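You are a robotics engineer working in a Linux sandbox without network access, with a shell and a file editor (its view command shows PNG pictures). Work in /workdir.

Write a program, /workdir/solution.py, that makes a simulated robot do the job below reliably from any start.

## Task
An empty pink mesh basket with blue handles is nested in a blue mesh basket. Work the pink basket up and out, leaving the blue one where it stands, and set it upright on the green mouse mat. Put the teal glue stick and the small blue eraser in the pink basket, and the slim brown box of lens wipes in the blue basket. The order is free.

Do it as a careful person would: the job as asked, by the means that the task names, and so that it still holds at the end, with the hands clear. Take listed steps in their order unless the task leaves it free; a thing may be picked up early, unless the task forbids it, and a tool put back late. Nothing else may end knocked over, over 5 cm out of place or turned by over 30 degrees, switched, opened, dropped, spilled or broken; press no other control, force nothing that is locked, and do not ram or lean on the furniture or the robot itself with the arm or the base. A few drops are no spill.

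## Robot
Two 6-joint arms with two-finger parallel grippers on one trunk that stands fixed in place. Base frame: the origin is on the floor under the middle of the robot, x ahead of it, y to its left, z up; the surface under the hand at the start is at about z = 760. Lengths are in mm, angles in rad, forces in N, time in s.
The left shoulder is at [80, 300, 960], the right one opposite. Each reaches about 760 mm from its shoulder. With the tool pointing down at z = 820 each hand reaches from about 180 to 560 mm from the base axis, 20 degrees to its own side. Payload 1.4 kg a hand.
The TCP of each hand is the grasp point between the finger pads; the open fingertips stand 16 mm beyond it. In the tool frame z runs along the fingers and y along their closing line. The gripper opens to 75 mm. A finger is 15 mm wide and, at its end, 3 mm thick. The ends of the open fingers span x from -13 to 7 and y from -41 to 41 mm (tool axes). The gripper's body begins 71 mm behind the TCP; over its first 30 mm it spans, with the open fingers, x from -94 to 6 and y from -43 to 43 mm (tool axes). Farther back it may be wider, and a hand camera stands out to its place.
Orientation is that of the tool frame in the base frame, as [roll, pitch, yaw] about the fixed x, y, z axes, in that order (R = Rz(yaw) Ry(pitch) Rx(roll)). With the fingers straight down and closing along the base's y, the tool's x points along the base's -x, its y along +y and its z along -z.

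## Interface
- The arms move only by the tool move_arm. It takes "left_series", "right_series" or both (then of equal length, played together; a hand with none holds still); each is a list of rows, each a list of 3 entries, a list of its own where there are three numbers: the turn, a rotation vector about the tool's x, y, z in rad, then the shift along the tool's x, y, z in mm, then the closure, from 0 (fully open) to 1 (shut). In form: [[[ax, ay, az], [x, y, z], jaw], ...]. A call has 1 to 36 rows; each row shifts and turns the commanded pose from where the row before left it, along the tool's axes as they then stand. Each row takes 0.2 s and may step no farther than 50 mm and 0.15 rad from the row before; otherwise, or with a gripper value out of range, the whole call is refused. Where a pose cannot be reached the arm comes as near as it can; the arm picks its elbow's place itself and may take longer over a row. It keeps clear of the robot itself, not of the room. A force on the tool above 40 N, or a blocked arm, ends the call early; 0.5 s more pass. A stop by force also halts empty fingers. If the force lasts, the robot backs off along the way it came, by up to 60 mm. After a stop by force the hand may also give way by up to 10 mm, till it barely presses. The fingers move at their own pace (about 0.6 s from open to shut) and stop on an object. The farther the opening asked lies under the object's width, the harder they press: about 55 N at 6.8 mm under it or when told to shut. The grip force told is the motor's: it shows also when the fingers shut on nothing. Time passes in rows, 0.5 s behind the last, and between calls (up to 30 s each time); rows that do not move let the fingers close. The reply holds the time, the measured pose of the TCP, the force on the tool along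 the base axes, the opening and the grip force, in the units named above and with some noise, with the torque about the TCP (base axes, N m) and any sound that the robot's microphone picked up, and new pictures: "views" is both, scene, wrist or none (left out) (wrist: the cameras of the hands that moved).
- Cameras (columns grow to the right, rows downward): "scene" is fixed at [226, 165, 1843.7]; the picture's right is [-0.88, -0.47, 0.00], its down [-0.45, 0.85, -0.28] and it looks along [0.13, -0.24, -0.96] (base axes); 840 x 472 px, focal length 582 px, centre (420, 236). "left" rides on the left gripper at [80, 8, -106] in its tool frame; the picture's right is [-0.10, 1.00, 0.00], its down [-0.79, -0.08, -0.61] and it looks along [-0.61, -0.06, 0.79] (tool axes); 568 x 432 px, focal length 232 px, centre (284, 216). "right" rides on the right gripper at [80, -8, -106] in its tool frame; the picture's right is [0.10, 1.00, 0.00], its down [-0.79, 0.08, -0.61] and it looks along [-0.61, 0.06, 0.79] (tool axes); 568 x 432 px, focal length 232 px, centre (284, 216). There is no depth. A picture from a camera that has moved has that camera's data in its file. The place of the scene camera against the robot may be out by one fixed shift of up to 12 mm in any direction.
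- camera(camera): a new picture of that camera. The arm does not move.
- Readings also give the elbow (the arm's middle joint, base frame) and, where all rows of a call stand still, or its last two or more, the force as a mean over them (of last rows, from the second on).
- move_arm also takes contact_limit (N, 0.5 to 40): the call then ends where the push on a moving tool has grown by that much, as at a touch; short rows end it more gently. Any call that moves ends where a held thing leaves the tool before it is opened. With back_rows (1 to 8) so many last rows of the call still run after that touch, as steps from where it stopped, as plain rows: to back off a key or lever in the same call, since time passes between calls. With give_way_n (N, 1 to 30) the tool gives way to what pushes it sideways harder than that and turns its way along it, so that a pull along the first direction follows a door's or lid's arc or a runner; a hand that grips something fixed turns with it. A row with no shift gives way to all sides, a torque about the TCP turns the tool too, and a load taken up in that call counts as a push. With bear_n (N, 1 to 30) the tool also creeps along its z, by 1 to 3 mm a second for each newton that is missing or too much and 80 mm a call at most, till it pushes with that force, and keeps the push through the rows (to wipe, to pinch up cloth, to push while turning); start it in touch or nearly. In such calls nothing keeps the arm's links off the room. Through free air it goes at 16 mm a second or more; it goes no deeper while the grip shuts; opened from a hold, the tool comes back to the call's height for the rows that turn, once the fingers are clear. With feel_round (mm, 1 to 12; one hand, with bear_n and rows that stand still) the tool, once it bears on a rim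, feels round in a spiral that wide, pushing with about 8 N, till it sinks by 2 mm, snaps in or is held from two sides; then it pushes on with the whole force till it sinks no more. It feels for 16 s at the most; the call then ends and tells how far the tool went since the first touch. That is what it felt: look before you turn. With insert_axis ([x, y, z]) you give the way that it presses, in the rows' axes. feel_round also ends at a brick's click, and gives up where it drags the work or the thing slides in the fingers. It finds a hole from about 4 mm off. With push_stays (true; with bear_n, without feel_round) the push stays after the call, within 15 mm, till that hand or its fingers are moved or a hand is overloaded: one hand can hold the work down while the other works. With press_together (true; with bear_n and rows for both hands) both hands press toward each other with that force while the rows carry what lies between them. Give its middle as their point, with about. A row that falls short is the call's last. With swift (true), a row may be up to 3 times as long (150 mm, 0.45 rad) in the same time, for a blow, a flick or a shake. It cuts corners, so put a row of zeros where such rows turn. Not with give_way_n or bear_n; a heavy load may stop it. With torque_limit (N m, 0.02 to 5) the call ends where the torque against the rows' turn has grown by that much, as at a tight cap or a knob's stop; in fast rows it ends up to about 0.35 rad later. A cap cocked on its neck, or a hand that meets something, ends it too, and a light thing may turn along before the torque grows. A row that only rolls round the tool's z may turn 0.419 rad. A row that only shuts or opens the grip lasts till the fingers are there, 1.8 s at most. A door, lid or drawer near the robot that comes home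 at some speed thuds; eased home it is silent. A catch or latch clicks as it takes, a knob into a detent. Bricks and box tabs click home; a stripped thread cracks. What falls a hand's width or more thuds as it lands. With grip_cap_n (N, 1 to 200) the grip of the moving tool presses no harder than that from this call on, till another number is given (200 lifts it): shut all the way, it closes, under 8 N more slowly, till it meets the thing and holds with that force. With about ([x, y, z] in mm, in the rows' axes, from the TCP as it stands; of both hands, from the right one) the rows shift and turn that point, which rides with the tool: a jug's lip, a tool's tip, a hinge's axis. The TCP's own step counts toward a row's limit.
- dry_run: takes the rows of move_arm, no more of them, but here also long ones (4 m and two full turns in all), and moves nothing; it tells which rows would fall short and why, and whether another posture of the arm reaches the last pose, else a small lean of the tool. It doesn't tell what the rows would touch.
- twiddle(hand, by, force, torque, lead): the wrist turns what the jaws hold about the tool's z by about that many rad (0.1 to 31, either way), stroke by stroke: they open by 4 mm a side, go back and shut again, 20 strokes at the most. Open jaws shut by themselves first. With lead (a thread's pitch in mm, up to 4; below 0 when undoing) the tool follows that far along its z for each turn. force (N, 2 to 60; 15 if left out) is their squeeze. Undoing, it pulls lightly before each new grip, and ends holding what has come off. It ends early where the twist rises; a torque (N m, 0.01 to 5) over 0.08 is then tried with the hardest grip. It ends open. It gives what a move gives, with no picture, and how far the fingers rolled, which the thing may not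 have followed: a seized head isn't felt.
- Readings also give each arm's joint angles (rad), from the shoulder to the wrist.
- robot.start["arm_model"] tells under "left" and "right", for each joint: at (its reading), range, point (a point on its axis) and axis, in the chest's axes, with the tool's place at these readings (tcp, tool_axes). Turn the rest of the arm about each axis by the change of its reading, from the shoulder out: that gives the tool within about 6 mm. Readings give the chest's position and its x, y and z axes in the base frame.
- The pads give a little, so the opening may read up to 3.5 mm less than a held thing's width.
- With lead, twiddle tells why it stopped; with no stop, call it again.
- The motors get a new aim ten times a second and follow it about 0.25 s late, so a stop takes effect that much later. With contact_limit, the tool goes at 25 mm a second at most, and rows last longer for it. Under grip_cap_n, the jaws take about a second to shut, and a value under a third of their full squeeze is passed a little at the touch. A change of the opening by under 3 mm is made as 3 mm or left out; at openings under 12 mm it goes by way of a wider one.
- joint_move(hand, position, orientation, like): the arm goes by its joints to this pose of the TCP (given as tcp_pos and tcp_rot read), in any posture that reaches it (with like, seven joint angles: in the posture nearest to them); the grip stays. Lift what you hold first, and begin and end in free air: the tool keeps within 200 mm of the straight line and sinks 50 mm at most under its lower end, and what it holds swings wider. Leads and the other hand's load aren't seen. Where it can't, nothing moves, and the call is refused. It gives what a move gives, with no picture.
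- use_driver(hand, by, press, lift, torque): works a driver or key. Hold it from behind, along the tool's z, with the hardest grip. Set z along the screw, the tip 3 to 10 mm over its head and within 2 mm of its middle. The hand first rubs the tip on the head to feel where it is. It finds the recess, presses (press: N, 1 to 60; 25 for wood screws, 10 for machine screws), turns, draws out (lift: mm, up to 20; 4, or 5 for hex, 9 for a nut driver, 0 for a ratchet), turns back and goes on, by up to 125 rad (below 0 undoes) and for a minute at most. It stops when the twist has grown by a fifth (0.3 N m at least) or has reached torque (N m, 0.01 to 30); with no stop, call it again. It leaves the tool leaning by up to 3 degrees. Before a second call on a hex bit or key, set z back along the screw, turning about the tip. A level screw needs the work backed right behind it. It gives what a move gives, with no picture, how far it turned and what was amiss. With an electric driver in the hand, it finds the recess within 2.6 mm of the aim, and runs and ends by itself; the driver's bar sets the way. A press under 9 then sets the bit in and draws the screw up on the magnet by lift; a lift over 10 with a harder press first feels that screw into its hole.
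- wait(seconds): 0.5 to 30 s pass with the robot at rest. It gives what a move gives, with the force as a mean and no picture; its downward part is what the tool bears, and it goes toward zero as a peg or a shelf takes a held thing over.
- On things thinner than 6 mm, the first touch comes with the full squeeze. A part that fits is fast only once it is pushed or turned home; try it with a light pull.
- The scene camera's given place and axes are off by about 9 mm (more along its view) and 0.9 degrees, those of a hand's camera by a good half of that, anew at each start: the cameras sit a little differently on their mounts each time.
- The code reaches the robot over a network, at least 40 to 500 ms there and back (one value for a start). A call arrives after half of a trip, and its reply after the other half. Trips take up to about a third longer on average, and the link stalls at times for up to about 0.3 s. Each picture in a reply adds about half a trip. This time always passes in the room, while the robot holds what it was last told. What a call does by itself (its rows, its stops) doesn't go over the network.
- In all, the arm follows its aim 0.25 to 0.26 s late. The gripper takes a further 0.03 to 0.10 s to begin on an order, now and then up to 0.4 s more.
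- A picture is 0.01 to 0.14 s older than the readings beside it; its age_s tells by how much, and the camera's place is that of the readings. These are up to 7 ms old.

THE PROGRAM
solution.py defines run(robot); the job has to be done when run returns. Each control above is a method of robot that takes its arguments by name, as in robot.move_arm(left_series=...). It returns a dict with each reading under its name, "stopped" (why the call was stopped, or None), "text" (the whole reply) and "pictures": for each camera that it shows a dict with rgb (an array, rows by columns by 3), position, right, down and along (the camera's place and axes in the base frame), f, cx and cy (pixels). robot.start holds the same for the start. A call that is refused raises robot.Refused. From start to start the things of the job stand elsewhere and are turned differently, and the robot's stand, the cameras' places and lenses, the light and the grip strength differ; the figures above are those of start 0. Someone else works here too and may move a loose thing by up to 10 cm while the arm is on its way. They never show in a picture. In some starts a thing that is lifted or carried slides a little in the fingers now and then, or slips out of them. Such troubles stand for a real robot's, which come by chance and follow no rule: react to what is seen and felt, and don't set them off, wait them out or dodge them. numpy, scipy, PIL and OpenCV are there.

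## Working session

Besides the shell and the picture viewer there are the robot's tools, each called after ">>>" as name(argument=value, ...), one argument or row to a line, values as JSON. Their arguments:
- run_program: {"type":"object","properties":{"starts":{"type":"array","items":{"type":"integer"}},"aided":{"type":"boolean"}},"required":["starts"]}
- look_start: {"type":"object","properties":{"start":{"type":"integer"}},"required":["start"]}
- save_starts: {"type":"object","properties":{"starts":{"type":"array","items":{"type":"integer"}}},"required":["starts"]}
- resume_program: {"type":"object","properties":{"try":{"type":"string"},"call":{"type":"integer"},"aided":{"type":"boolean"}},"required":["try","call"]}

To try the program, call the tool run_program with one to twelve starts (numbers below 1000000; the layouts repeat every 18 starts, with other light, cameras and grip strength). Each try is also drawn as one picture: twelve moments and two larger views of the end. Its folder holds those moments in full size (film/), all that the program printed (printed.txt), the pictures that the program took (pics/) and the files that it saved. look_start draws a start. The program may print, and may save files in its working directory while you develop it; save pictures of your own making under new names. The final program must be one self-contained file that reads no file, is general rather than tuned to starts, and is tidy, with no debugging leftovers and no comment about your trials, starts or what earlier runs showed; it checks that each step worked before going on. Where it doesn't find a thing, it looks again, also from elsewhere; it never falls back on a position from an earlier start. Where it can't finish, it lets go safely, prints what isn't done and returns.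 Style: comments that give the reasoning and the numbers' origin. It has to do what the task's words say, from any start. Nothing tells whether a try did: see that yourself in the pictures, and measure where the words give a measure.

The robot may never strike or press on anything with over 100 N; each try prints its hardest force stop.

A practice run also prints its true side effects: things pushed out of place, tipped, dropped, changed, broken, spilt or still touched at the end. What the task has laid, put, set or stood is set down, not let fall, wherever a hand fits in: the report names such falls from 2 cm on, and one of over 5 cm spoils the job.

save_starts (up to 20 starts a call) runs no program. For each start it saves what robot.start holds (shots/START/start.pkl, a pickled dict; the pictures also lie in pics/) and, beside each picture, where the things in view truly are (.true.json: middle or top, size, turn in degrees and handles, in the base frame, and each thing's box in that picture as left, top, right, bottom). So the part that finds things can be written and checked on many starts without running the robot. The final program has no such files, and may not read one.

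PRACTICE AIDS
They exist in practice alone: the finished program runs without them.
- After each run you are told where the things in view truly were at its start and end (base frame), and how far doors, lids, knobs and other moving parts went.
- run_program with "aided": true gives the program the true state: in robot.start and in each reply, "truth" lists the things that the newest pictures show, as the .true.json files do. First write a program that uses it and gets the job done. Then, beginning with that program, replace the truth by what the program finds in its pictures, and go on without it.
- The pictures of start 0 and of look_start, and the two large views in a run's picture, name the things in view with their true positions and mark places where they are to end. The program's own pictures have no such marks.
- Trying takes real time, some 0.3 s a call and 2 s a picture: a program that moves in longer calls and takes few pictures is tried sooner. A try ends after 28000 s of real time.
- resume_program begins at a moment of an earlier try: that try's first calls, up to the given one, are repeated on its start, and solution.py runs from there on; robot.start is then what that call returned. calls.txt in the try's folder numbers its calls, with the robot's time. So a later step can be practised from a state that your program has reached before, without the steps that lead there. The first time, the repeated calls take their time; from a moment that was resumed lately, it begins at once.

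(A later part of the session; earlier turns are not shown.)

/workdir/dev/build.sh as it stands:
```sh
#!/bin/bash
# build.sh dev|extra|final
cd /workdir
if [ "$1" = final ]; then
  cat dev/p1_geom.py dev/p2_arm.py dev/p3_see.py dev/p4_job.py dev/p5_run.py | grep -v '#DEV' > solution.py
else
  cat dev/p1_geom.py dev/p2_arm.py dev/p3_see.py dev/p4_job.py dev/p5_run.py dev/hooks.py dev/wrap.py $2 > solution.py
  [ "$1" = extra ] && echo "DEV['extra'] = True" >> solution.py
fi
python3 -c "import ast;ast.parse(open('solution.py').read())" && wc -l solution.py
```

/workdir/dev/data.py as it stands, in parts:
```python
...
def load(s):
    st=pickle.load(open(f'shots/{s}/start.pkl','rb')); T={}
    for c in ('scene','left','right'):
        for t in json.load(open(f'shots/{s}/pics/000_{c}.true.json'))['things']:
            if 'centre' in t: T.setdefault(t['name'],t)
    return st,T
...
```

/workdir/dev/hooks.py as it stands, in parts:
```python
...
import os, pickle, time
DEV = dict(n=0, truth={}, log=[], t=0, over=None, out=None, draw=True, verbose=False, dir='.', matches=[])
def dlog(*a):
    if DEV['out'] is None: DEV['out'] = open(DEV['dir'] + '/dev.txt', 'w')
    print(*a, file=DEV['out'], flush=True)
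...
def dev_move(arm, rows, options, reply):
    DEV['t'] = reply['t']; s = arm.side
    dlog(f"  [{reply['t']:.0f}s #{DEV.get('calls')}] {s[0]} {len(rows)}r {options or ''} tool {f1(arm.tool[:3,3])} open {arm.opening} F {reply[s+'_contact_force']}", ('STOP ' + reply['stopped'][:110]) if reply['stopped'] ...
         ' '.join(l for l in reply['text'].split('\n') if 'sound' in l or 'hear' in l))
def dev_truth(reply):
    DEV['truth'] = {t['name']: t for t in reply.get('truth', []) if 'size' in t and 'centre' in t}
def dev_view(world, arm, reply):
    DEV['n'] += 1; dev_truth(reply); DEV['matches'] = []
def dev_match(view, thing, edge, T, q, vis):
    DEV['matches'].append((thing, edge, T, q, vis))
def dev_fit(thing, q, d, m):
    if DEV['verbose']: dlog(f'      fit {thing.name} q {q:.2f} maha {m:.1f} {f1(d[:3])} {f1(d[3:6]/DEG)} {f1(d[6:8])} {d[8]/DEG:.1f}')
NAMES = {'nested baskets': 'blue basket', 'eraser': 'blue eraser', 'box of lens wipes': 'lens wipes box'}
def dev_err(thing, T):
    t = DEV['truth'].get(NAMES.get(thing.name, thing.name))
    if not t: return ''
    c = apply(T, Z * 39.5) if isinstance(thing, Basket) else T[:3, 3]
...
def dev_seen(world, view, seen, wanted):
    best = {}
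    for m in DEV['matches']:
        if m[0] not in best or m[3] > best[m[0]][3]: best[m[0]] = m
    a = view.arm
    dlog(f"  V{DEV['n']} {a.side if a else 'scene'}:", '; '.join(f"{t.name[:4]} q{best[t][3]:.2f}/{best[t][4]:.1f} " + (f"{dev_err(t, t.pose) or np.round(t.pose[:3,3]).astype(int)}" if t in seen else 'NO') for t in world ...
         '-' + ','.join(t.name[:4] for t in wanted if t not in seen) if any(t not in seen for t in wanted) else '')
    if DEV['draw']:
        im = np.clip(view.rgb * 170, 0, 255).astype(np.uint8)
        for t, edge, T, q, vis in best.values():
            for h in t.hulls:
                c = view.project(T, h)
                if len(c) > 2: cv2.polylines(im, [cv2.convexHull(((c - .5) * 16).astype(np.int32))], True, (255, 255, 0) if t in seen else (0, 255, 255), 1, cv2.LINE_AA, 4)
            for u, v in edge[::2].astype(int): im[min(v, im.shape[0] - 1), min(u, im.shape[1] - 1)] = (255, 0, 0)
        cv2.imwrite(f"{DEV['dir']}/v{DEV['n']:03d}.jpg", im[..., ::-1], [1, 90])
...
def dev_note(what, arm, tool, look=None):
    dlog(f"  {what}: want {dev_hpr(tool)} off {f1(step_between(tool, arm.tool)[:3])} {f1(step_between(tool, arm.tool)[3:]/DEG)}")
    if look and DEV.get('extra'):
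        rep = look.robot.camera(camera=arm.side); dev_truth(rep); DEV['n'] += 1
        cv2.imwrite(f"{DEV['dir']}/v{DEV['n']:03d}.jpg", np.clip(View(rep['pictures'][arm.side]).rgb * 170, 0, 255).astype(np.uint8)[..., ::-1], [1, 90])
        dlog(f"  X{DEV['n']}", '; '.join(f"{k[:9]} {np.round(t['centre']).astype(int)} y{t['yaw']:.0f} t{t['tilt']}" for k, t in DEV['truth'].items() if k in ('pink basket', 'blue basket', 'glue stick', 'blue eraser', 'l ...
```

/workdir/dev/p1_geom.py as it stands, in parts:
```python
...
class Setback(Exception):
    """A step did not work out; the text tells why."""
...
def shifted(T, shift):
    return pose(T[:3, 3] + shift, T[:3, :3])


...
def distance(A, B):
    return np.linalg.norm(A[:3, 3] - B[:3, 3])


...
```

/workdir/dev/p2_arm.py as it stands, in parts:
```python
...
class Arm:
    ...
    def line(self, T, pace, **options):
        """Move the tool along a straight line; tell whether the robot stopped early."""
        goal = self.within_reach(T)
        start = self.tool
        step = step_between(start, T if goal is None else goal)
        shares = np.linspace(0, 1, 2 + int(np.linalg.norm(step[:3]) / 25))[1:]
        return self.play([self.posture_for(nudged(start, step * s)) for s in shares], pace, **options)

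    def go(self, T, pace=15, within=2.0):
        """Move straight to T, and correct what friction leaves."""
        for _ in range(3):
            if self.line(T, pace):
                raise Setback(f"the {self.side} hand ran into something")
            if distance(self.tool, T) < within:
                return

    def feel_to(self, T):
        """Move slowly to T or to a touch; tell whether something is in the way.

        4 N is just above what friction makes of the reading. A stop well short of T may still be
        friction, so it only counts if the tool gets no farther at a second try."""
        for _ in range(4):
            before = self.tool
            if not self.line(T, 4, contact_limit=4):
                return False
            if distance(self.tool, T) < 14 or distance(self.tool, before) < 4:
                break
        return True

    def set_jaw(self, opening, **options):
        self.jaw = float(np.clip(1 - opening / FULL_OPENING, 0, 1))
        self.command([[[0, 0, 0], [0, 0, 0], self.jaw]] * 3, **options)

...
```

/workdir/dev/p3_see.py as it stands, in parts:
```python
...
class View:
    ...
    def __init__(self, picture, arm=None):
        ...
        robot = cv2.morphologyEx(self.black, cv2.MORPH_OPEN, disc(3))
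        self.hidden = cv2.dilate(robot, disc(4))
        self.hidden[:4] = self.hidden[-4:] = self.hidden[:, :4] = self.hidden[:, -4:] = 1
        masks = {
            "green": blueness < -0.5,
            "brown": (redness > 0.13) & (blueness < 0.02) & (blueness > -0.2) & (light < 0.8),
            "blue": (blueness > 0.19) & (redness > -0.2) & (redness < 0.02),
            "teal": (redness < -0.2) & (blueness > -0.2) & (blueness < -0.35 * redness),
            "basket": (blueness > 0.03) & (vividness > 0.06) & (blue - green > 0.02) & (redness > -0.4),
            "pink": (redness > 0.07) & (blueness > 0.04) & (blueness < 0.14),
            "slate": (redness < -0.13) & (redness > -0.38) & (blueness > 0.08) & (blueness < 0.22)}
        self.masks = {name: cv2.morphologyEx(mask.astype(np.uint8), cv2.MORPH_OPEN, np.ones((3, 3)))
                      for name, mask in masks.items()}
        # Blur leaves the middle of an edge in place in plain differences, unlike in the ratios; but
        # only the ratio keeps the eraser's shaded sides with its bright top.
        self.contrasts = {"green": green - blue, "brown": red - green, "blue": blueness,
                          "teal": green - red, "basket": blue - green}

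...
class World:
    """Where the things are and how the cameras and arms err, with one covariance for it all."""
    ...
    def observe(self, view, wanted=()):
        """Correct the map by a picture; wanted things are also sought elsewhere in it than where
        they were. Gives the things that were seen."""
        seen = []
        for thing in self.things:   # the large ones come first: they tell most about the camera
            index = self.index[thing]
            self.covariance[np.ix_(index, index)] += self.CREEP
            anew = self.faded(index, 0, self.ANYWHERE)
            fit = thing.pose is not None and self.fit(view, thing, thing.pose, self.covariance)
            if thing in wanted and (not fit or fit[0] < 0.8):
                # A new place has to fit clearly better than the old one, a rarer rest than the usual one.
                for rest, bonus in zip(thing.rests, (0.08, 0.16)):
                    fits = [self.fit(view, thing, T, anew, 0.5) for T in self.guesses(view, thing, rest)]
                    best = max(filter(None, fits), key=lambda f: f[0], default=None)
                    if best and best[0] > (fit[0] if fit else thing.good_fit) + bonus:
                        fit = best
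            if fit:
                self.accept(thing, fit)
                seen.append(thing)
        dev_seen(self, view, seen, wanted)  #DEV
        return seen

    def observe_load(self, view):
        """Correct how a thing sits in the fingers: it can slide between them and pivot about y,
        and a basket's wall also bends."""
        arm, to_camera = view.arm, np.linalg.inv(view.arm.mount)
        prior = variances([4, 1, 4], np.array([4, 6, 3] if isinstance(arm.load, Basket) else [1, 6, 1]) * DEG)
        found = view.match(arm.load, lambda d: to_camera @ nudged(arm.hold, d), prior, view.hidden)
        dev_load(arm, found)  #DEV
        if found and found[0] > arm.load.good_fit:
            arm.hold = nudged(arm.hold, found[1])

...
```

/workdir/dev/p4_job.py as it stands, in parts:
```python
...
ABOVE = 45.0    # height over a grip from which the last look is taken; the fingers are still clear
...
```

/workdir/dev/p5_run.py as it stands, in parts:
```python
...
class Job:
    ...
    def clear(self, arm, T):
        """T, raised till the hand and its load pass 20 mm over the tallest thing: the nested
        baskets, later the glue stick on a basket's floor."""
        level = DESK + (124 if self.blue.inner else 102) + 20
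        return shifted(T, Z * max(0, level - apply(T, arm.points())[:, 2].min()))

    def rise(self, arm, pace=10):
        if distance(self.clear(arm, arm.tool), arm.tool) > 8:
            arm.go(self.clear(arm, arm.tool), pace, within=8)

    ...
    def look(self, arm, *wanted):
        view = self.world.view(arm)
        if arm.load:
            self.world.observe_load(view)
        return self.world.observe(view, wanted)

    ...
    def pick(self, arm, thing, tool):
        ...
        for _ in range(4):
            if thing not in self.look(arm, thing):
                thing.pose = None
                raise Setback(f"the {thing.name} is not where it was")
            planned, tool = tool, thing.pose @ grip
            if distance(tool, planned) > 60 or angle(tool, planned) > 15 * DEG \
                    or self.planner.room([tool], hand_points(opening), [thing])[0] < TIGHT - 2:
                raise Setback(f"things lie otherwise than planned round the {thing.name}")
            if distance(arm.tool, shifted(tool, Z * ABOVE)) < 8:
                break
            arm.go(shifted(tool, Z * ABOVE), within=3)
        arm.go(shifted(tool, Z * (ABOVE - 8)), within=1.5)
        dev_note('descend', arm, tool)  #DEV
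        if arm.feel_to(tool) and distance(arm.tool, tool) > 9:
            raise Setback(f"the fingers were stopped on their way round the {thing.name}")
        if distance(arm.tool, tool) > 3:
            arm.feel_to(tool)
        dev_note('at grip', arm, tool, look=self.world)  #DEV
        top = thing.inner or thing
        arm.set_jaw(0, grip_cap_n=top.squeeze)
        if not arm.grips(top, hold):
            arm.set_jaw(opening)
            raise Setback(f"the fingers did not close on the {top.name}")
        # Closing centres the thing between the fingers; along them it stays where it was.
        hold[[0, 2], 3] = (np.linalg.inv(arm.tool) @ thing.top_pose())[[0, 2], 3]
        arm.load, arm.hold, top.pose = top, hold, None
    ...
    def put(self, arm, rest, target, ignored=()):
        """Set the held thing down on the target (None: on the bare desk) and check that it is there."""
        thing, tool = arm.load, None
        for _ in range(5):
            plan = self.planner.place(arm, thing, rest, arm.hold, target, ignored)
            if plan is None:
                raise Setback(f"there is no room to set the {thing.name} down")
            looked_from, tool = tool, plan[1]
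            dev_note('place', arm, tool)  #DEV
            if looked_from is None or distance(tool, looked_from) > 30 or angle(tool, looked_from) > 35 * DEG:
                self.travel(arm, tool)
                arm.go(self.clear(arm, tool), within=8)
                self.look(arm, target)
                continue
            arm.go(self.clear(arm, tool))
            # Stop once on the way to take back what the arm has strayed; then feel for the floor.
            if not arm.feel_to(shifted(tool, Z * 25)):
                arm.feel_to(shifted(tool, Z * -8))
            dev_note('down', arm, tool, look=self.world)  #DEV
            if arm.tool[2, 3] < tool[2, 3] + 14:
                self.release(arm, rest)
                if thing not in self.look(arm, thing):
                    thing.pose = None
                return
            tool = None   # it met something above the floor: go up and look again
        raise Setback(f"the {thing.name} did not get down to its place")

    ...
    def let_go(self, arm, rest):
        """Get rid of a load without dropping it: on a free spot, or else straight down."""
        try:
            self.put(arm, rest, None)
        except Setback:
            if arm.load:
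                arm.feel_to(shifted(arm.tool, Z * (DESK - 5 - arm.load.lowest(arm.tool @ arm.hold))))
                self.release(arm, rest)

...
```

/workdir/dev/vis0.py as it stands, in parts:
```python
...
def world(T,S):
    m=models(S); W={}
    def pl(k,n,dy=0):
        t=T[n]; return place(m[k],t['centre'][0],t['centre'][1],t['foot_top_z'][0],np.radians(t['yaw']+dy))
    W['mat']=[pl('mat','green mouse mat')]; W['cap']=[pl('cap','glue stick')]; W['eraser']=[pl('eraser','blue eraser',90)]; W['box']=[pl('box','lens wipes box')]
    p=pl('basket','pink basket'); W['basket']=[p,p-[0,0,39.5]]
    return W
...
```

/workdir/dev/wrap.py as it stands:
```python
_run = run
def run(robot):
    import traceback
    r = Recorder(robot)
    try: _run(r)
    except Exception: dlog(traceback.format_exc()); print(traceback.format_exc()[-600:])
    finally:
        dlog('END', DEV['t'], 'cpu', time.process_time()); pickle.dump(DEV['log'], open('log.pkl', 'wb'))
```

View /workdir/pics/v.png

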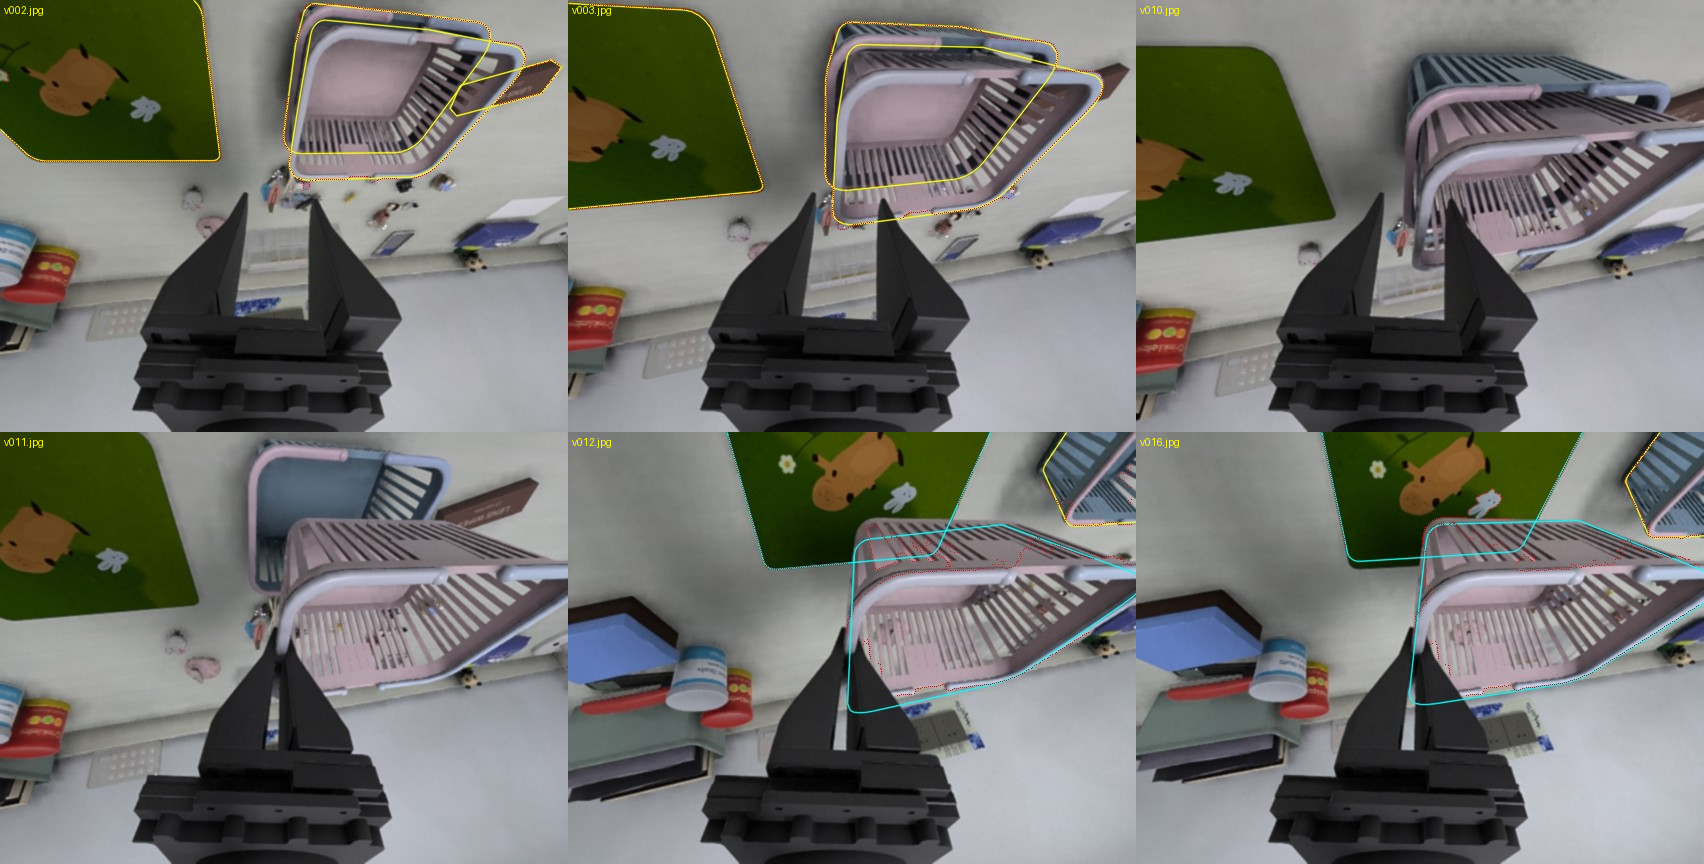

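```bash
cd /workdir && python3 - <<'EOF'
p='dev/p2_arm.py'; s=open(p).read()
a=s.index("    def feel_to("); b=s.index("    def set_jaw")
s=s[:a]+'''    def lower(self, T):
        """Come down slowly to T or to a touch.

        While the joints keep their direction, friction stays the same, so each stage takes back the
        error of the last. Friction alone changes the force reading by up to about 10 N; a stop well
        short of T counts as a touch only if the tool gets no farther at the next try."""
        for height in (70, 30, 14, 0):
            for _ in range(3):
                before, stage = self.tool, shifted(T, Z * height)
                if before[2, 3] < stage[2, 3] + (5 if height else 1) or not self.line(stage, 4, contact_limit=12):
                    break
                if distance(self.tool, T) < 10 or distance(self.tool, before) < 4:
                    return

'''+s[b:]
s=s.replace("def go(self, T, pace=15, within=2.0):","def go(self, T, pace=15, within=8):")
open(p,'w').write(s)
p='dev/p5_run.py'; s=open(p).read()
a=s.index("            if distance(arm.tool, shifted(tool, Z * ABOVE)) < 8:"); b=s.index("        dev_note('at grip'")
s=s[:a]+'''            if distance(arm.tool, shifted(tool, Z * ABOVE)) < 13:
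                break
            arm.go(shifted(tool, Z * ABOVE))
        dev_note('descend', arm, tool)  #DEV
        arm.lower(tool)
        if distance(arm.tool, tool) > 9:
            raise Setback(f"the fingers were stopped on their way round the {thing.name}")
'''+s[b:]
s=s.replace('''            arm.go(self.clear(arm, tool))
            # Stop once on the way to take back what the arm has strayed; then feel for the floor.
            if not arm.feel_to(shifted(tool, Z * 25)):
                arm.feel_to(shifted(tool, Z * -8))
''','''            arm.go(self.clear(arm, tool), within=5)
            arm.lower(shifted(tool, Z * -4))   # by as much as the floor's height may be off
''').replace("arm.feel_to(shifted(arm.tool,","arm.lower(shifted(arm.tool,").replace(", within=8)",")").replace("                self.look(arm, target)\n","                self.look(arm, *filter(None, [target]))\n")
open(p,'w').write(s)
p='dev/p3_see.py'; s=open(p).read()
s=s.replace('''            if thing in wanted and (not fit or fit[0] < 0.8):''','''            if not fit and thing.pose is not None:   # it may have been moved a little
                fit = self.fit(view, thing, thing.pose, anew)
                fit = fit if fit and fit[0] > 0.75 else None
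            if thing in wanted and (not fit or fit[0] < 0.8):''')
s=s.replace('''"basket": (blueness > 0.03) & (vividness > 0.06) & (blue - green > 0.02) & (redness > -0.4),''','''"basket": (blueness > 0.03) & (vividness > 0.06) & (blue - green > 0.02) & (redness > -0.4)
                      | (redness > 0.06) & (blueness > 0),''')
s=s.replace("        if found and found[0] > arm.load.good_fit:","        if found and found[0] > 0.65:")
open(p,'w').write(s)
s=open('dev/hooks.py').read()
s=s.replace("    DEV['n'] += 1; dev_truth(reply); DEV['matches'] = []\n","""    DEV['n'] += 1; dev_truth(reply); DEV['matches'] = []
    DEV['events'].append(dict(n=DEV['n'], side=arm and arm.side, reply=reply, arms=dev_arms(world), nested=any(t.inner for t in world.things), unknown=[t.name for t in world.things if t.pose is None]))
def dev_arms(world): return {a.side: (a.read, a.q, a.opening, a.load and a.load.name, a.hold) for a in world.arms}
_put = World.put
def dev_put(world, thing, T):
    a = min(world.arms, key=lambda a: distance(a.tool, T))
    DEV['events'].append(dict(put=thing.name, side=a.side, hold=np.linalg.inv(a.tool) @ T, arms=dev_arms(world))); _put(world, thing, T)
World.put = dev_put
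""").replace("matches=[])","matches=[], events=[])").replace("    best = {}\n","    best = {}\n    if DEV['events']: DEV['events'][-1]['wanted'] = [t.name for t in wanted]\n")
s=s.replace("if 'size' in t and 'centre' in t}","if 'centre' in t and ('size' in t or 'mat' in t['name'])}")
s=s.replace("""('STOP ' + reply['stopped'][:110])""","""('STOP ' + reply['stopped'].replace('the force on the tool changed by as much as was asked; the commanded pose now lies on the row', 'touch')[11:150].replace("'s line, as far along as the tool got", ''))""")
s=s.replace("""{options or ''} tool""","""{''.join(k[0] for k in options)} tool""")
s=s.replace("if DEV['verbose']: dlog(f'      fit","if DEV['verbose'] or m > 20 and q > .75: dlog(f'      fit")
open('dev/hooks.py','w').write(s)
s=open('dev/wrap.py').read().replace("pickle.dump(DEV['log'],","pickle.dump((DEV['log'], DEV['events']),"); open('dev/wrap.py','w').write(s)
EOF
python3 - <<'EOF'
import pickle
L=pickle.load(open('/workdir/runs/007_start0/log.pkl','rb'))
for t in L[5][2]['truth']:
    if 'mat' in t['name'] or 'pink basket'==t['name']: print(t)
EOF
dev/build.sh extra
```

```text
{'name': 'pink basket', 'centre': [490.0, 0.0, 839.0], 'size': [162.0, 126.0, 79.0], 'yaw': -90.0, 'tilt': 0, 'foot_top_z': [800.0, 879.0]}
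{'name': 'green mouse mat', 'top': [509.0, -287.0, 762.0], 'size': [200.0, 120.0], 'yaw': -88.0}
{'name': 'pink basket', 'top': [490.0, 0.0, 803.0], 'size': [116.0, 72.0], 'yaw': -90.0}
1206 solution.py
```

>>> run_program(
  starts=[0],
  aided=true,
)

```text
start 0: the program ran to its end; ended at 639 s after 330 calls; force stops 0; side effects: basket blue handle a was changed; picture: runs/008_start0/film.png
truly, at the start (base frame, mm): pink basket middle [490.0, 0.0, 839.0], turned -90.0 degrees; green mouse mat top [509.0, -287.0, 762.0], turned -88.0 degrees; glue stick middle [392.0, -314.0, 808.0], turned 148.0 degrees; pink basket top [490.0, 0.0, 803.0], turned -90.0 degrees; blue eraser middle [371.0, -192.0, 768.0], turned 50.0 degrees; lens wipes box middle [505.0, 225.0, 768.0], turned -71.0 degrees; blue basket top [490.0, 0.0, 763.0], turned -90.0 degrees; green mouse mat middle [540.0, -280.0, 761.0], turned -90.0 degrees; pink basket right handle middle [490.0, -61.0, 881.0], turned to -0.0 degrees (shut 0.0, open 100.0); pink basket left handle middle [490.0, 61.0, 881.0], turned to -0.0 degrees (shut 0.0, open 100.0); blue basket right handle middle [490.0, -61.0, 842.0], turned to -0.0 degrees (shut 0.0, open 100.0); blue basket left handle middle [490.0, 61.0, 842.0], turned to -0.0 degrees (shut 0.0, open 100.0); blue butterfly claw hair clip jaw middle [685.0, 272.0, 781.0], turned to -0.0 degrees (shut 0.0, open 52.0); blue butterfly claw hair clip middle [685.0, 272.0, 767.0], turned -115.0 degrees; blue basket middle [490.0, 0.0, 799.0], turned -90.0 degrees; black claw hair clip jaw middle [698.0, 194.0, 774.0], turned to -0.0 degrees (shut 0.0, open 52.0)
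truly, at the end (base frame, mm): pink basket middle [545.0, -276.0, 802.0], turned -91.0 degrees; glue stick middle [536.0, -304.0, 814.0], turned 152.0 degrees; pink basket top [545.0, -276.0, 765.0], turned -91.0 degrees; blue eraser middle [552.0, -266.0, 773.0], turned 89.0 degrees; lens wipes box middle [484.0, -6.0, 771.0], turned -91.0 degrees; blue basket top [487.0, 2.0, 763.0], turned -91.0 degrees; pink basket right handle middle [545.0, -337.0, 844.0], turned to -0.0 degrees (shut 0.0, open 100.0)
truly, parts that move: pink basket right handle turns from 0 (shut) to 100 (open) degrees: -0 at the start, -0 to -0 on the way, -0 at the end; pink basket left handle turns from 0 (shut) to 100 (open) degrees: -0 at the start, -0 to -0 on the way, -0 at the end; blue basket right handle turns from 0 (shut) to 100 (open) degrees: -0 at the start, -0 to -0 on the way, -0 at the end; blue basket left handle turns from 0 (shut) to 100 (open) degrees: -0 at the start, -0 to 11.3 on the way, 11.3 at the end; blue butterfly claw hair clip jaw turns from 0 (shut) to 52 (open) degrees: -0 at the start, -0 to -0 on the way, -0 at the end; black claw hair clip jaw turns from 0 (shut) to 52 (open) degrees: -0 at the start, -0 to -0 on the way, -0 at the end; pink plush hair clip jaw turns from 0 (shut) to 24 (open) degrees: -0 at the start, -0 to -0 on the way, -0 at the end; cream spotted bow hair clip jaw turns from 0 (shut) to 24 (open) degrees: -0 at the start, -0 to -0 on the way, -0 at the end
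Setback: the pink basket is not where it was.
Setback: the pink basket is not where it was.
Setback: the pink basket is not where it was.
Setback: the pink basket is not where it was.
Setback: the pink basket is not where it was.
Setback: the pink basket is not where it was.
Setback: the glue stick slipped out of the fingers.
Setback: there is no room to set the box of lens wipes down.
Setback: there is no room to set the box of lens wipes down.
Setback: the box of lens wipes did not get down to its place.
Setback: the box of lens wipes did not get down to its place.
Setback: no grip was found for the box of lens wipes.
```

```bash
cd /workdir && grep -vE "^  \[" runs/008_start0/dev.txt | cut -c1-220 | sed -n '1,34p'; echo ......; grep -n "MOVE\|SETBACK" runs/008_start0/dev.txt
```

```text
  V1 scene: gree q0.98/1.0 [ 570 -280  760]; blue q0.97/1.0 [515   0 760]; box  q0.87/1.0 e[26 1 0]1d; eras q0.84/1.0 e[28 -1 0]-0d; glue q0.87/1.0 e[28 -1 0] 
MOVE pink basket
  PLAN blue basket 9.2 r [511 -79 874] h0 p20 r14 | 8.3 r [509 -79 873] h0 p28 r14
      fit blue basket q 0.85 maha 28.2 [ 7.8 -3.6 -1.3] [-0.6  2.1 -1.1] [-8.3 -5.3] 0.3
  V2 right: gree q0.97/0.5 e[19 0 -1]-0d; blue q0.85/0.9 e[14 1 0]1d; box  q0.93/0.4 e[15 2 0]1d 
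  V3 right: gree q0.98/0.7 e[17 1 -1]0d; blue q0.76/1.0 e[13 0 0]1d 
  descend: want [498 -78 874] h1 p20 r14 off [ 2.7 -1.6 43.6] [0.  0.4 0.5]
  at grip: want [498 -78 874] h1 p20 r14 off [1.8 1.4 8.7] [ 0.5 -1.1 -0. ]
  X4 pink bask [490   0 839] y-90 t0; glue stic [ 392 -314  808] y148 t0; blue eras [ 371 -192  768] y50 t0; lens wipe [505 225 768] y-71 t0; blue bask [490   0 799] y-90 t0 
  lifted: want [498 -78 874] h1 p20 r14 off [ 1.6  0.9 90.1] [-0.2 -0.7 -0.1]
  X5 pink bask [492   2 921] y-91 t1; glue stic [ 392 -314  808] y148 t0; blue eras [ 371 -192  768] y50 t0; lens wipe [505 225 768] y-71 t0; blue bask [487   1 799] y-91 t0 held e[9 1 0]2d tilt1
  place: want [ 555 -359  844] h0 p20 r14 off [-55.5 281.9 120.1] [-0.2 -0.7  0.3]
    load pink basket q 0.37 [-8.3  2.3  2.8] [-1.7  4.2 -2.8] tilt 3 e[ 20 -14 -5]4d tilt4
      fit green mouse mat q 0.99 maha 35.7 [-2.5  7.4  4.3] [ 1.5  0.3 -0.5] [-4.4 -6.4] -0.5
  V6 right: gree q0.99/0.4 e[ 15 -17 -1]0d; blue q0.32/0.3 NO; pink q0.37/0.8 NO 
  place: want [ 475 -295  844] h-90 p20 r14 off [ 75.  -62.2 126.2] [ 0.7 -1.4 89.7]
    load pink basket q 0.55 [-2.4 -0.1 -0.2] [-1.3  2.5 -0.8] tilt 2 e[ 8 -11 9]2d tilt1
  V7 right: gree q1.00/0.4 e[11 -6 -1]-1d; pink q0.55/0.8 NO; glue q0.94/1.0 e[ 9 -5 0] 
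  place: want [ 548 -367  844] h-1 p20 r14 off [-74.2  72.2 113. ] [ -0.4  -0.3 -89.9]
    load pink basket q 0.27 [-6.3  1.4 15.2] [ 7.6 -0.5 -1.6] tilt 8 e[ 17 -5 -16]-1d tilt2
  V8 right: gree q0.99/0.4 e[ 9 -9 -1]-1d; blue q0.44/0.3 NO; pink q0.27/0.9 NO 
  place: want [ 546 -370  844] h-1 p20 r14 off [  0.1   5.3 124.4] [ 0.8 -0.2 -0.1]
  down: want [ 546 -370  844] h-1 p20 r14 off [ 0.2 -0.1  0.6] [-0.1 -0.2  0. ]
  X9 pink bask [ 545 -277  804] y-91 t2; glue stic [ 392 -314  808] y148 t0; blue eras [ 371 -192  768] y50 t0; lens wipe [505 225 768] y-71 t0 held e[ 5 -12 -2]-0d tilt2
  V10 right: blue q0.79/0.5 [500  -3 760]; pink q0.37/1.0 NO -pink
MOVE pink basket
  V11 scene: gree q0.66/1.0 [ 547 -285  760]; blue q1.00/1.0 [498  -2 760]; pink q0.83/1.0 e[ 8 -7 0]-1d; box  q0.88/1.0 e[16 -2 0]-0d; eras q0.84/1.0 e[ 7 -2 0]-2d; glue q0.87/1.0 e[ 5 -3 0] 
  PLAN pink basket 10.5 r [ 545 -361  836] h-2 p20 r14 | 9.9 r [ 551 -204  836] h-2 p20 r-14
  V12 right: gree q0.98/0.3 e[ 4 -8 -1]-1d; blue q0.83/0.5 [498  -2 760]; pink q0.34/1.0 NO -pink
SETBACK the pink basket is not where it was
MOVE pink basket
  V13 scene: gree q0.65/1.0 [ 545 -287  760]; blue q1.00/1.0 [497  -3 760]; pink q0.84/1.0 e[ 6 -8 0]-1d; box  q0.87/1.0 e[16 -3 0]-1d; eras q0.85/1.0 e[ 6 -3 0]-2d; glue q0.87/1.0 e[ 2 -4 0] 
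  PLAN pink basket 10.6 r [ 542 -363  836] h-2 p20 r14 | 10.0 r [ 549 -206  836] h-2 p20 r-14
  V14 right: gree q0.99/0.3 e[ 3 -8 -1]-1d; blue q0.77/0.5 [497  -3 760]; pink q0.37/1.0 NO -pink
......
6:MOVE pink basket
55:MOVE pink basket
62:SETBACK the pink basket is not where it was
63:MOVE pink basket
70:SETBACK the pink basket is not where it was
71:MOVE pink basket
78:SETBACK the pink basket is not where it was
79:MOVE pink basket
86:SETBACK the pink basket is not where it was
87:MOVE pink basket
94:SETBACK the pink basket is not where it was
95:MOVE pink basket
102:SETBACK the pink basket is not where it was
103:MOVE eraser
141:MOVE glue stick
157:SETBACK the glue stick slipped out of the fingers
158:MOVE glue stick
197:MOVE box of lens wipes
241:SETBACK there is no room to set the box of lens wipes down
242:MOVE box of lens wipes
285:SETBACK there is no room to set the box of lens wipes down
286:MOVE box of lens wipes
355:SETBACK the box of lens wipes did not get down to its place
356:MOVE box of lens wipes
423:SETBACK the box of lens wipes did not get down to its place
424:MOVE box of lens wipes
460:MOVE box of lens wipes
466:SETBACK no grip was found for the box of lens wipes
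```

```bash
cd /workdir && ls -la . dev runs && wc -l dev/p*.py dev/hooks.py dev/wrap.py && cat dev/build.sh
```

```text
.:
total 104
drwxr-xr-x  8 agent agent  4096 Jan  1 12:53 .
drwxr-xr-x 22 root  root   4096 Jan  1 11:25 ..
drwxr-xr-x  2 agent agent  4096 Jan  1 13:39 dev
drwxr-xr-x  2 agent agent  4096 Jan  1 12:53 off
drwxr-xr-x  2 agent agent  4096 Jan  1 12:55 pics
drwxr-xr-x  9 agent agent  4096 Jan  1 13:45 runs
drwxr-xr-x 38 agent agent  4096 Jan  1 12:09 shots
-rw-r--r--  1 agent agent 63650 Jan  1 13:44 solution.py
drwxr-xr-x  3 agent agent  4096 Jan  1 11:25 start0
-rw-r--r--  1 agent agent  1070 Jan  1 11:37 tab.py

dev:
total 192
drwxr-xr-x 2 agent agent  4096 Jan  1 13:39 .
drwxr-xr-x 8 agent agent  4096 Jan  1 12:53 ..
-rw-r--r-- 1 agent agent   560 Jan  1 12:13 S.pkl
-rwxr-xr-x 1 agent agent   459 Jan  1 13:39 build.sh
-rw-r--r-- 1 agent agent  1289 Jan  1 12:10 data.py
-rw-r--r-- 1 agent agent  1362 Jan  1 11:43 e1.py
-rw-r--r-- 1 agent agent   929 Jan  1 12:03 e2.py
-rw-r--r-- 1 agent agent  1730 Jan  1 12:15 e3.py
-rw-r--r-- 1 agent agent  5669 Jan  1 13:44 hooks.py
-rw-r--r-- 1 agent agent  3301 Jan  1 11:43 lib0.py
-rw-r--r-- 1 agent agent   683 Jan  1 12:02 mont.py
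-rw-r--r-- 1 agent agent  8632 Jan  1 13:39 p1_geom.py
-rw-r--r-- 1 agent agent 10022 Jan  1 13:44 p2_arm.py
-rw-r--r-- 1 agent agent 20424 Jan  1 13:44 p3_see.py
-rw-r--r-- 1 agent agent  7963 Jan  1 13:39 p4_job.py
-rw-r--r-- 1 agent agent 10606 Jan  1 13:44 p5_run.py
-rw-r--r-- 1 agent agent   658 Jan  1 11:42 t1.py
-rw-r--r-- 1 agent agent  1528 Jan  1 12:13 t10.py
-rw-r--r-- 1 agent agent  1113 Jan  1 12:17 t11.py
-rw-r--r-- 1 agent agent  2356 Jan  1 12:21 t12.py
-rw-r--r-- 1 agent agent  1036 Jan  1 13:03 t13.py
-rw-r--r-- 1 agent agent   926 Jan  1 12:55 t14.py
-rw-r--r-- 1 agent agent  1266 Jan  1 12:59 t15.py
-rw-r--r-- 1 agent agent  1896 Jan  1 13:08 t16.py
-rw-r--r-- 1 agent agent  1236 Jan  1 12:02 t2.py
-rw-r--r-- 1 agent agent   676 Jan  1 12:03 t3.py
-rw-r--r-- 1 agent agent   660 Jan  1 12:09 t4.py
-rw-r--r-- 1 agent agent   977 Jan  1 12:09 t5.py
-rw-r--r-- 1 agent agent   598 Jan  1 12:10 t6.py
-rw-r--r-- 1 agent agent   743 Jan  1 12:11 t7.py
-rw-r--r-- 1 agent agent  1996 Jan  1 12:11 t8.py
-rw-r--r-- 1 agent agent  2011 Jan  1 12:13 t8b.py
-rw-r--r-- 1 agent agent  1208 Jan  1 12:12 t9.py
-rw-r--r-- 1 agent agent  4817 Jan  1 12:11 vis0.py
-rw-r--r-- 1 agent agent   314 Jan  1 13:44 wrap.py

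runs:
total 36
drwxr-xr-x 9 agent agent 4096 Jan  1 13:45 .
drwxr-xr-x 8 agent agent 4096 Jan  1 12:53 ..
drwxr-xr-x 4 agent agent 4096 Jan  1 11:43 002_start0
drwxr-xr-x 4 agent agent 4096 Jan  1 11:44 003_start0
drwxr-xr-x 4 agent agent 4096 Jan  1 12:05 004_start0
drwxr-xr-x 4 agent agent 4096 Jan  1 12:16 006_start0
drwxr-xr-x 4 agent agent 4096 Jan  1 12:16 006_start4
drwxr-xr-x 4 agent agent 4096 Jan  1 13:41 007_start0
drwxr-xr-x 4 agent agent 4096 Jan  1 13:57 008_start0
  213 dev/p1_geom.py
  207 dev/p2_arm.py
  347 dev/p3_see.py
  133 dev/p4_job.py
  227 dev/p5_run.py
   70 dev/hooks.py
    8 dev/wrap.py
 1205 total
#!/bin/bash
# build.sh dev|extra|final
cd /workdir
if [ "$1" = final ]; then
  cat dev/p1_geom.py dev/p2_arm.py dev/p3_see.py dev/p4_job.py dev/p5_run.py | grep -v '#DEV' > solution.py
else
  cat dev/p1_geom.py dev/p2_arm.py dev/p3_see.py dev/p4_job.py dev/p5_run.py dev/hooks.py dev/wrap.py $2 > solution.py
  [ "$1" = extra ] && echo "DEV['extra'] = True" >> solution.py
fi
python3 -c "import ast;ast.parse(open('solution.py').read())" && wc -l solution.py
```

```bash
cd /workdir && cat dev/p1_geom.py
```

```text
"""Lift the pink basket out of the blue one, set it on the mat, and sort three things into the two.

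The scene camera gives a first map. The hands sit degrees off their readings, so every picture of a
hand's camera is used twice: the outlines of the things correct the map, and they correct the arm's
joint readings (a Kalman filter holds both). Grips and places are chosen by reach and by the room
that they leave round the hand. Every step is checked, and is done again from a new look if it failed.

Lengths are in mm and angles in rad; a pose is a 4 x 4 matrix in the base frame.
"""
from collections import Counter
from itertools import product

import cv2
import numpy as np
from scipy.linalg import block_diag
from scipy.ndimage import map_coordinates
from scipy.spatial.transform import Rotation

X, Y, Z = np.eye(3)
DEG = np.pi / 180
DESK = 760.0  # height of the desk, from the task


class Setback(Exception):
    """A step did not work out; the text tells why."""


# ---------------------------------------------------------------- geometry

def turn(vector):
    return cv2.Rodrigues(np.asarray(vector, float))[0]


def turn_of(matrix):
    return Rotation.from_matrix(matrix).as_rotvec()


def pose(position=(0, 0, 0), axes=np.eye(3)):
    T = np.eye(4)
    T[:3, :3], T[:3, 3] = axes, position
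    return T


def apply(T, points):
    return points @ T[:3, :3].T + T[:3, 3]


def shifted(T, shift):
    return pose(T[:3, 3] + shift, T[:3, :3])


def nudged(T, step):
    """T after a step: a shift (three numbers), then a turn about T's own origin (three more)."""
    return pose(T[:3, 3] + step[:3], turn(step[3:]) @ T[:3, :3])


def step_between(A, B):
    return np.r_[B[:3, 3] - A[:3, 3], turn_of(B[:3, :3] @ A[:3, :3].T)]


def distance(A, B):
    return np.linalg.norm(A[:3, 3] - B[:3, 3])


def angle(A, B):
    return np.arccos(np.clip((np.sum(A[:3, :3] * B[:3, :3]) - 1) / 2, -1, 1))


def heading_of(direction):
    return np.arctan2(direction[1], direction[0])


def variances(shift, tilt):
    """Covariance of a step from the standard deviations of its shift and its turn."""
    return np.diag(np.r_[np.ones(3) * shift, np.ones(3) * tilt] ** 2)


def ring(length, width, radius, z):
    """Points round a level rectangle with rounded corners, also along its straight sides."""
    corners = []
    for quarter, (sx, sy) in enumerate([(1, 1), (-1, 1), (-1, -1), (1, -1)]):
        for a in np.linspace(0, 90 * DEG, 6 if radius > 2 else 2) + quarter * 90 * DEG:
            corners.append([sx * (length / 2 - radius) + radius * np.cos(a),
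                            sy * (width / 2 - radius) + radius * np.sin(a), z])
    corners = np.array(corners)
    return np.vstack([np.linspace(a, b, 1 + int(np.linalg.norm(b - a) / 20), endpoint=False)
                      for a, b in zip(corners, np.roll(corners, -1, 0))])


def beyond_box(points, half):
    """Signed distance of points from a box (or a rectangle) about the origin."""
    over = np.abs(points) - half
    return np.linalg.norm(np.maximum(over, 0), axis=-1) + np.minimum(over.max(axis=-1), 0)


# ---------------------------------------------------------------- the things

class Thing:
    """What a thing looks like, how it can lie, and where it is believed to be (pose, or None)."""
    size = None       # along its own x (the longest), y and z
    colour = None     # mask that gives its outline
    hallmark = None   # mask that tells it from the other things
    good_fit = 0.6    # share of its visible outline that a picture has to bear out
    inner = None      # a basket that is nested in it

    def __init__(self, name, hulls, rests):
        self.name = name
        self.hulls = hulls    # convex point sets; together they make its coloured part
        self.body = np.vstack(hulls)
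        self.rests = rests    # poses in which it can lie on a level surface at z = 0
        self.pose = None

    def top_pose(self):
        """Pose of what a hand would lift from here."""
        return shifted(self.pose, Z * Basket.NESTING) if self.inner else self.pose

    def stands(self, T):
        return abs(T[2, 0]) > 0.7

    def lowest(self, T):
        return apply(T, self.body)[:, 2].min()

    def rest_at(self, T):
        """The one of its rests that is most like T."""
        return max(self.rests, key=lambda rest: rest[2, :3] @ T[2, :3])


class Mat(Thing):
    size, colour, hallmark = np.array([250., 199., 2.]), "green", "green"
    FLOOR = 2.0   # height of the face that things stand on

    def __init__(self):
        super().__init__("green mouse mat", [ring(*self.size[:2], 13.5, self.FLOOR)], [pose()])

    def holds(self, T, margin=0):
        return beyond_box(apply(np.linalg.inv(self.pose), T[:3, 3])[:2], self.size[:2] / 2) < -margin


class Basket(Thing):
    """One basket, or several nested ones. The origin is the middle of the lowest one's underside."""
    # Measured on the baskets: outline over the folded handles, outline of the foot, and heights.
    size, colour = np.array([164., 128., 84.]), "basket"
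    FOOT, WALL_TOP, WALL_HEIGHT = np.array([121., 90.]), np.array([160., 124.]), 79.0
    FLOOR, NESTING = 3.0, 40.0
    good_fit = 0.45   # the desk shows through the slats, which breaks up the outline
    squeeze = 25      # N; holds the basket level by one wall

    def __init__(self, name, hallmark):
        self.shell = np.vstack([ring(*self.FOOT, 10.5, 0), ring(*self.size[:2], 23, 80),
                                ring(*self.size[:2] - 1, 22.5, self.size[2])])
        super().__init__(name, [self.shell], [pose()])
        self.hallmark, self.own_hallmark = hallmark, hallmark
        self.body = np.vstack([self.shell] + [ring(*self.FOOT * share, 1, 0) for share in (0.1, 0.4, 0.7)])

    def nest(self, inner):
        """From now on this basket is seen with another one in it, or (None) alone."""
        self.inner, self.hallmark = inner, (inner or self).own_hallmark
        self.hulls = [self.shell, self.shell + Z * self.NESTING] if inner else [self.shell]

    def half_at(self, height):
        """Half the length and width between the sloping walls."""
        share = np.clip(height / self.WALL_HEIGHT, 0, 1)[..., None]
        return (self.FOOT + share * (self.WALL_TOP - self.FOOT)) / 2

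    def depth_within(self, points):
        """How far points lie inside the walls, measured level; below zero outside."""
        local = apply(np.linalg.inv(self.pose), points)
        radius = np.interp(local[..., 2], [0, self.WALL_HEIGHT], [10, 21])   # of the corners
        return radius - beyond_box(local[..., :2], self.half_at(local[..., 2]) - radius[..., None])

    def room(self, points):
        """Distance of points from the walls, from within or from without; 2 mm is for their thickness."""
        above = points[..., 2] - self.pose[2, 3] - self.size[2] + 2
        return np.min([np.hypot(self.depth_within(points - Z * rise), np.maximum(above - rise, 0)) - 2
                       for rise in self.NESTING * np.arange(len(self.hulls))], axis=0)

    def holds(self, T, margin=0):
        return T[2, 3] < self.pose[2, 3] + self.WALL_HEIGHT and self.depth_within(T[:3, 3]) > margin


class Item(Thing):
    """A small thing that the fingers take across its length. The origin is its middle."""

    def __init__(self, name, size, colour, squeeze, shares=False):
        self.size, self.colour, self.hallmark = np.array(size), colour, colour
        self.squeeze = squeeze   # N
        self.shares = shares     # another thing is to follow it into its basket
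        length, width, height = size
        block = np.vstack([ring(length, width, 1, z) for z in (-height / 2, height / 2)])
        super().__init__(name, [block], [pose(Z * height / 2), pose(Z * width / 2, turn(X * 90 * DEG))])

    def room(self, points):
        return beyond_box(apply(np.linalg.inv(self.pose), points), self.size / 2)


class Stick(Item):
    """The glue stick. Only its teal cap, the last 38 mm along its x, stands out from the desk."""

    def __init__(self):
        super().__init__("glue stick", (97., 24., 24.), "teal", 15)
        upright = pose(Z * 48.5, turn(-Y * 90 * DEG))

        def part(*heights):
            return apply(np.linalg.inv(upright), np.vstack([ring(24, 24, 12, z) for z in heights]))

        self.hulls, self.body = [part(59, 96)], part(0, 24, 48, 72, 97)
        self.rests = [upright, pose(Z * 12)]

    def room(self, points):
        local = apply(np.linalg.inv(self.pose), points)
        along, out = local[..., 0], np.hypot(local[..., 1], local[..., 2])
        return beyond_box(np.stack([along, out], -1), self.size[:2] / 2)
```

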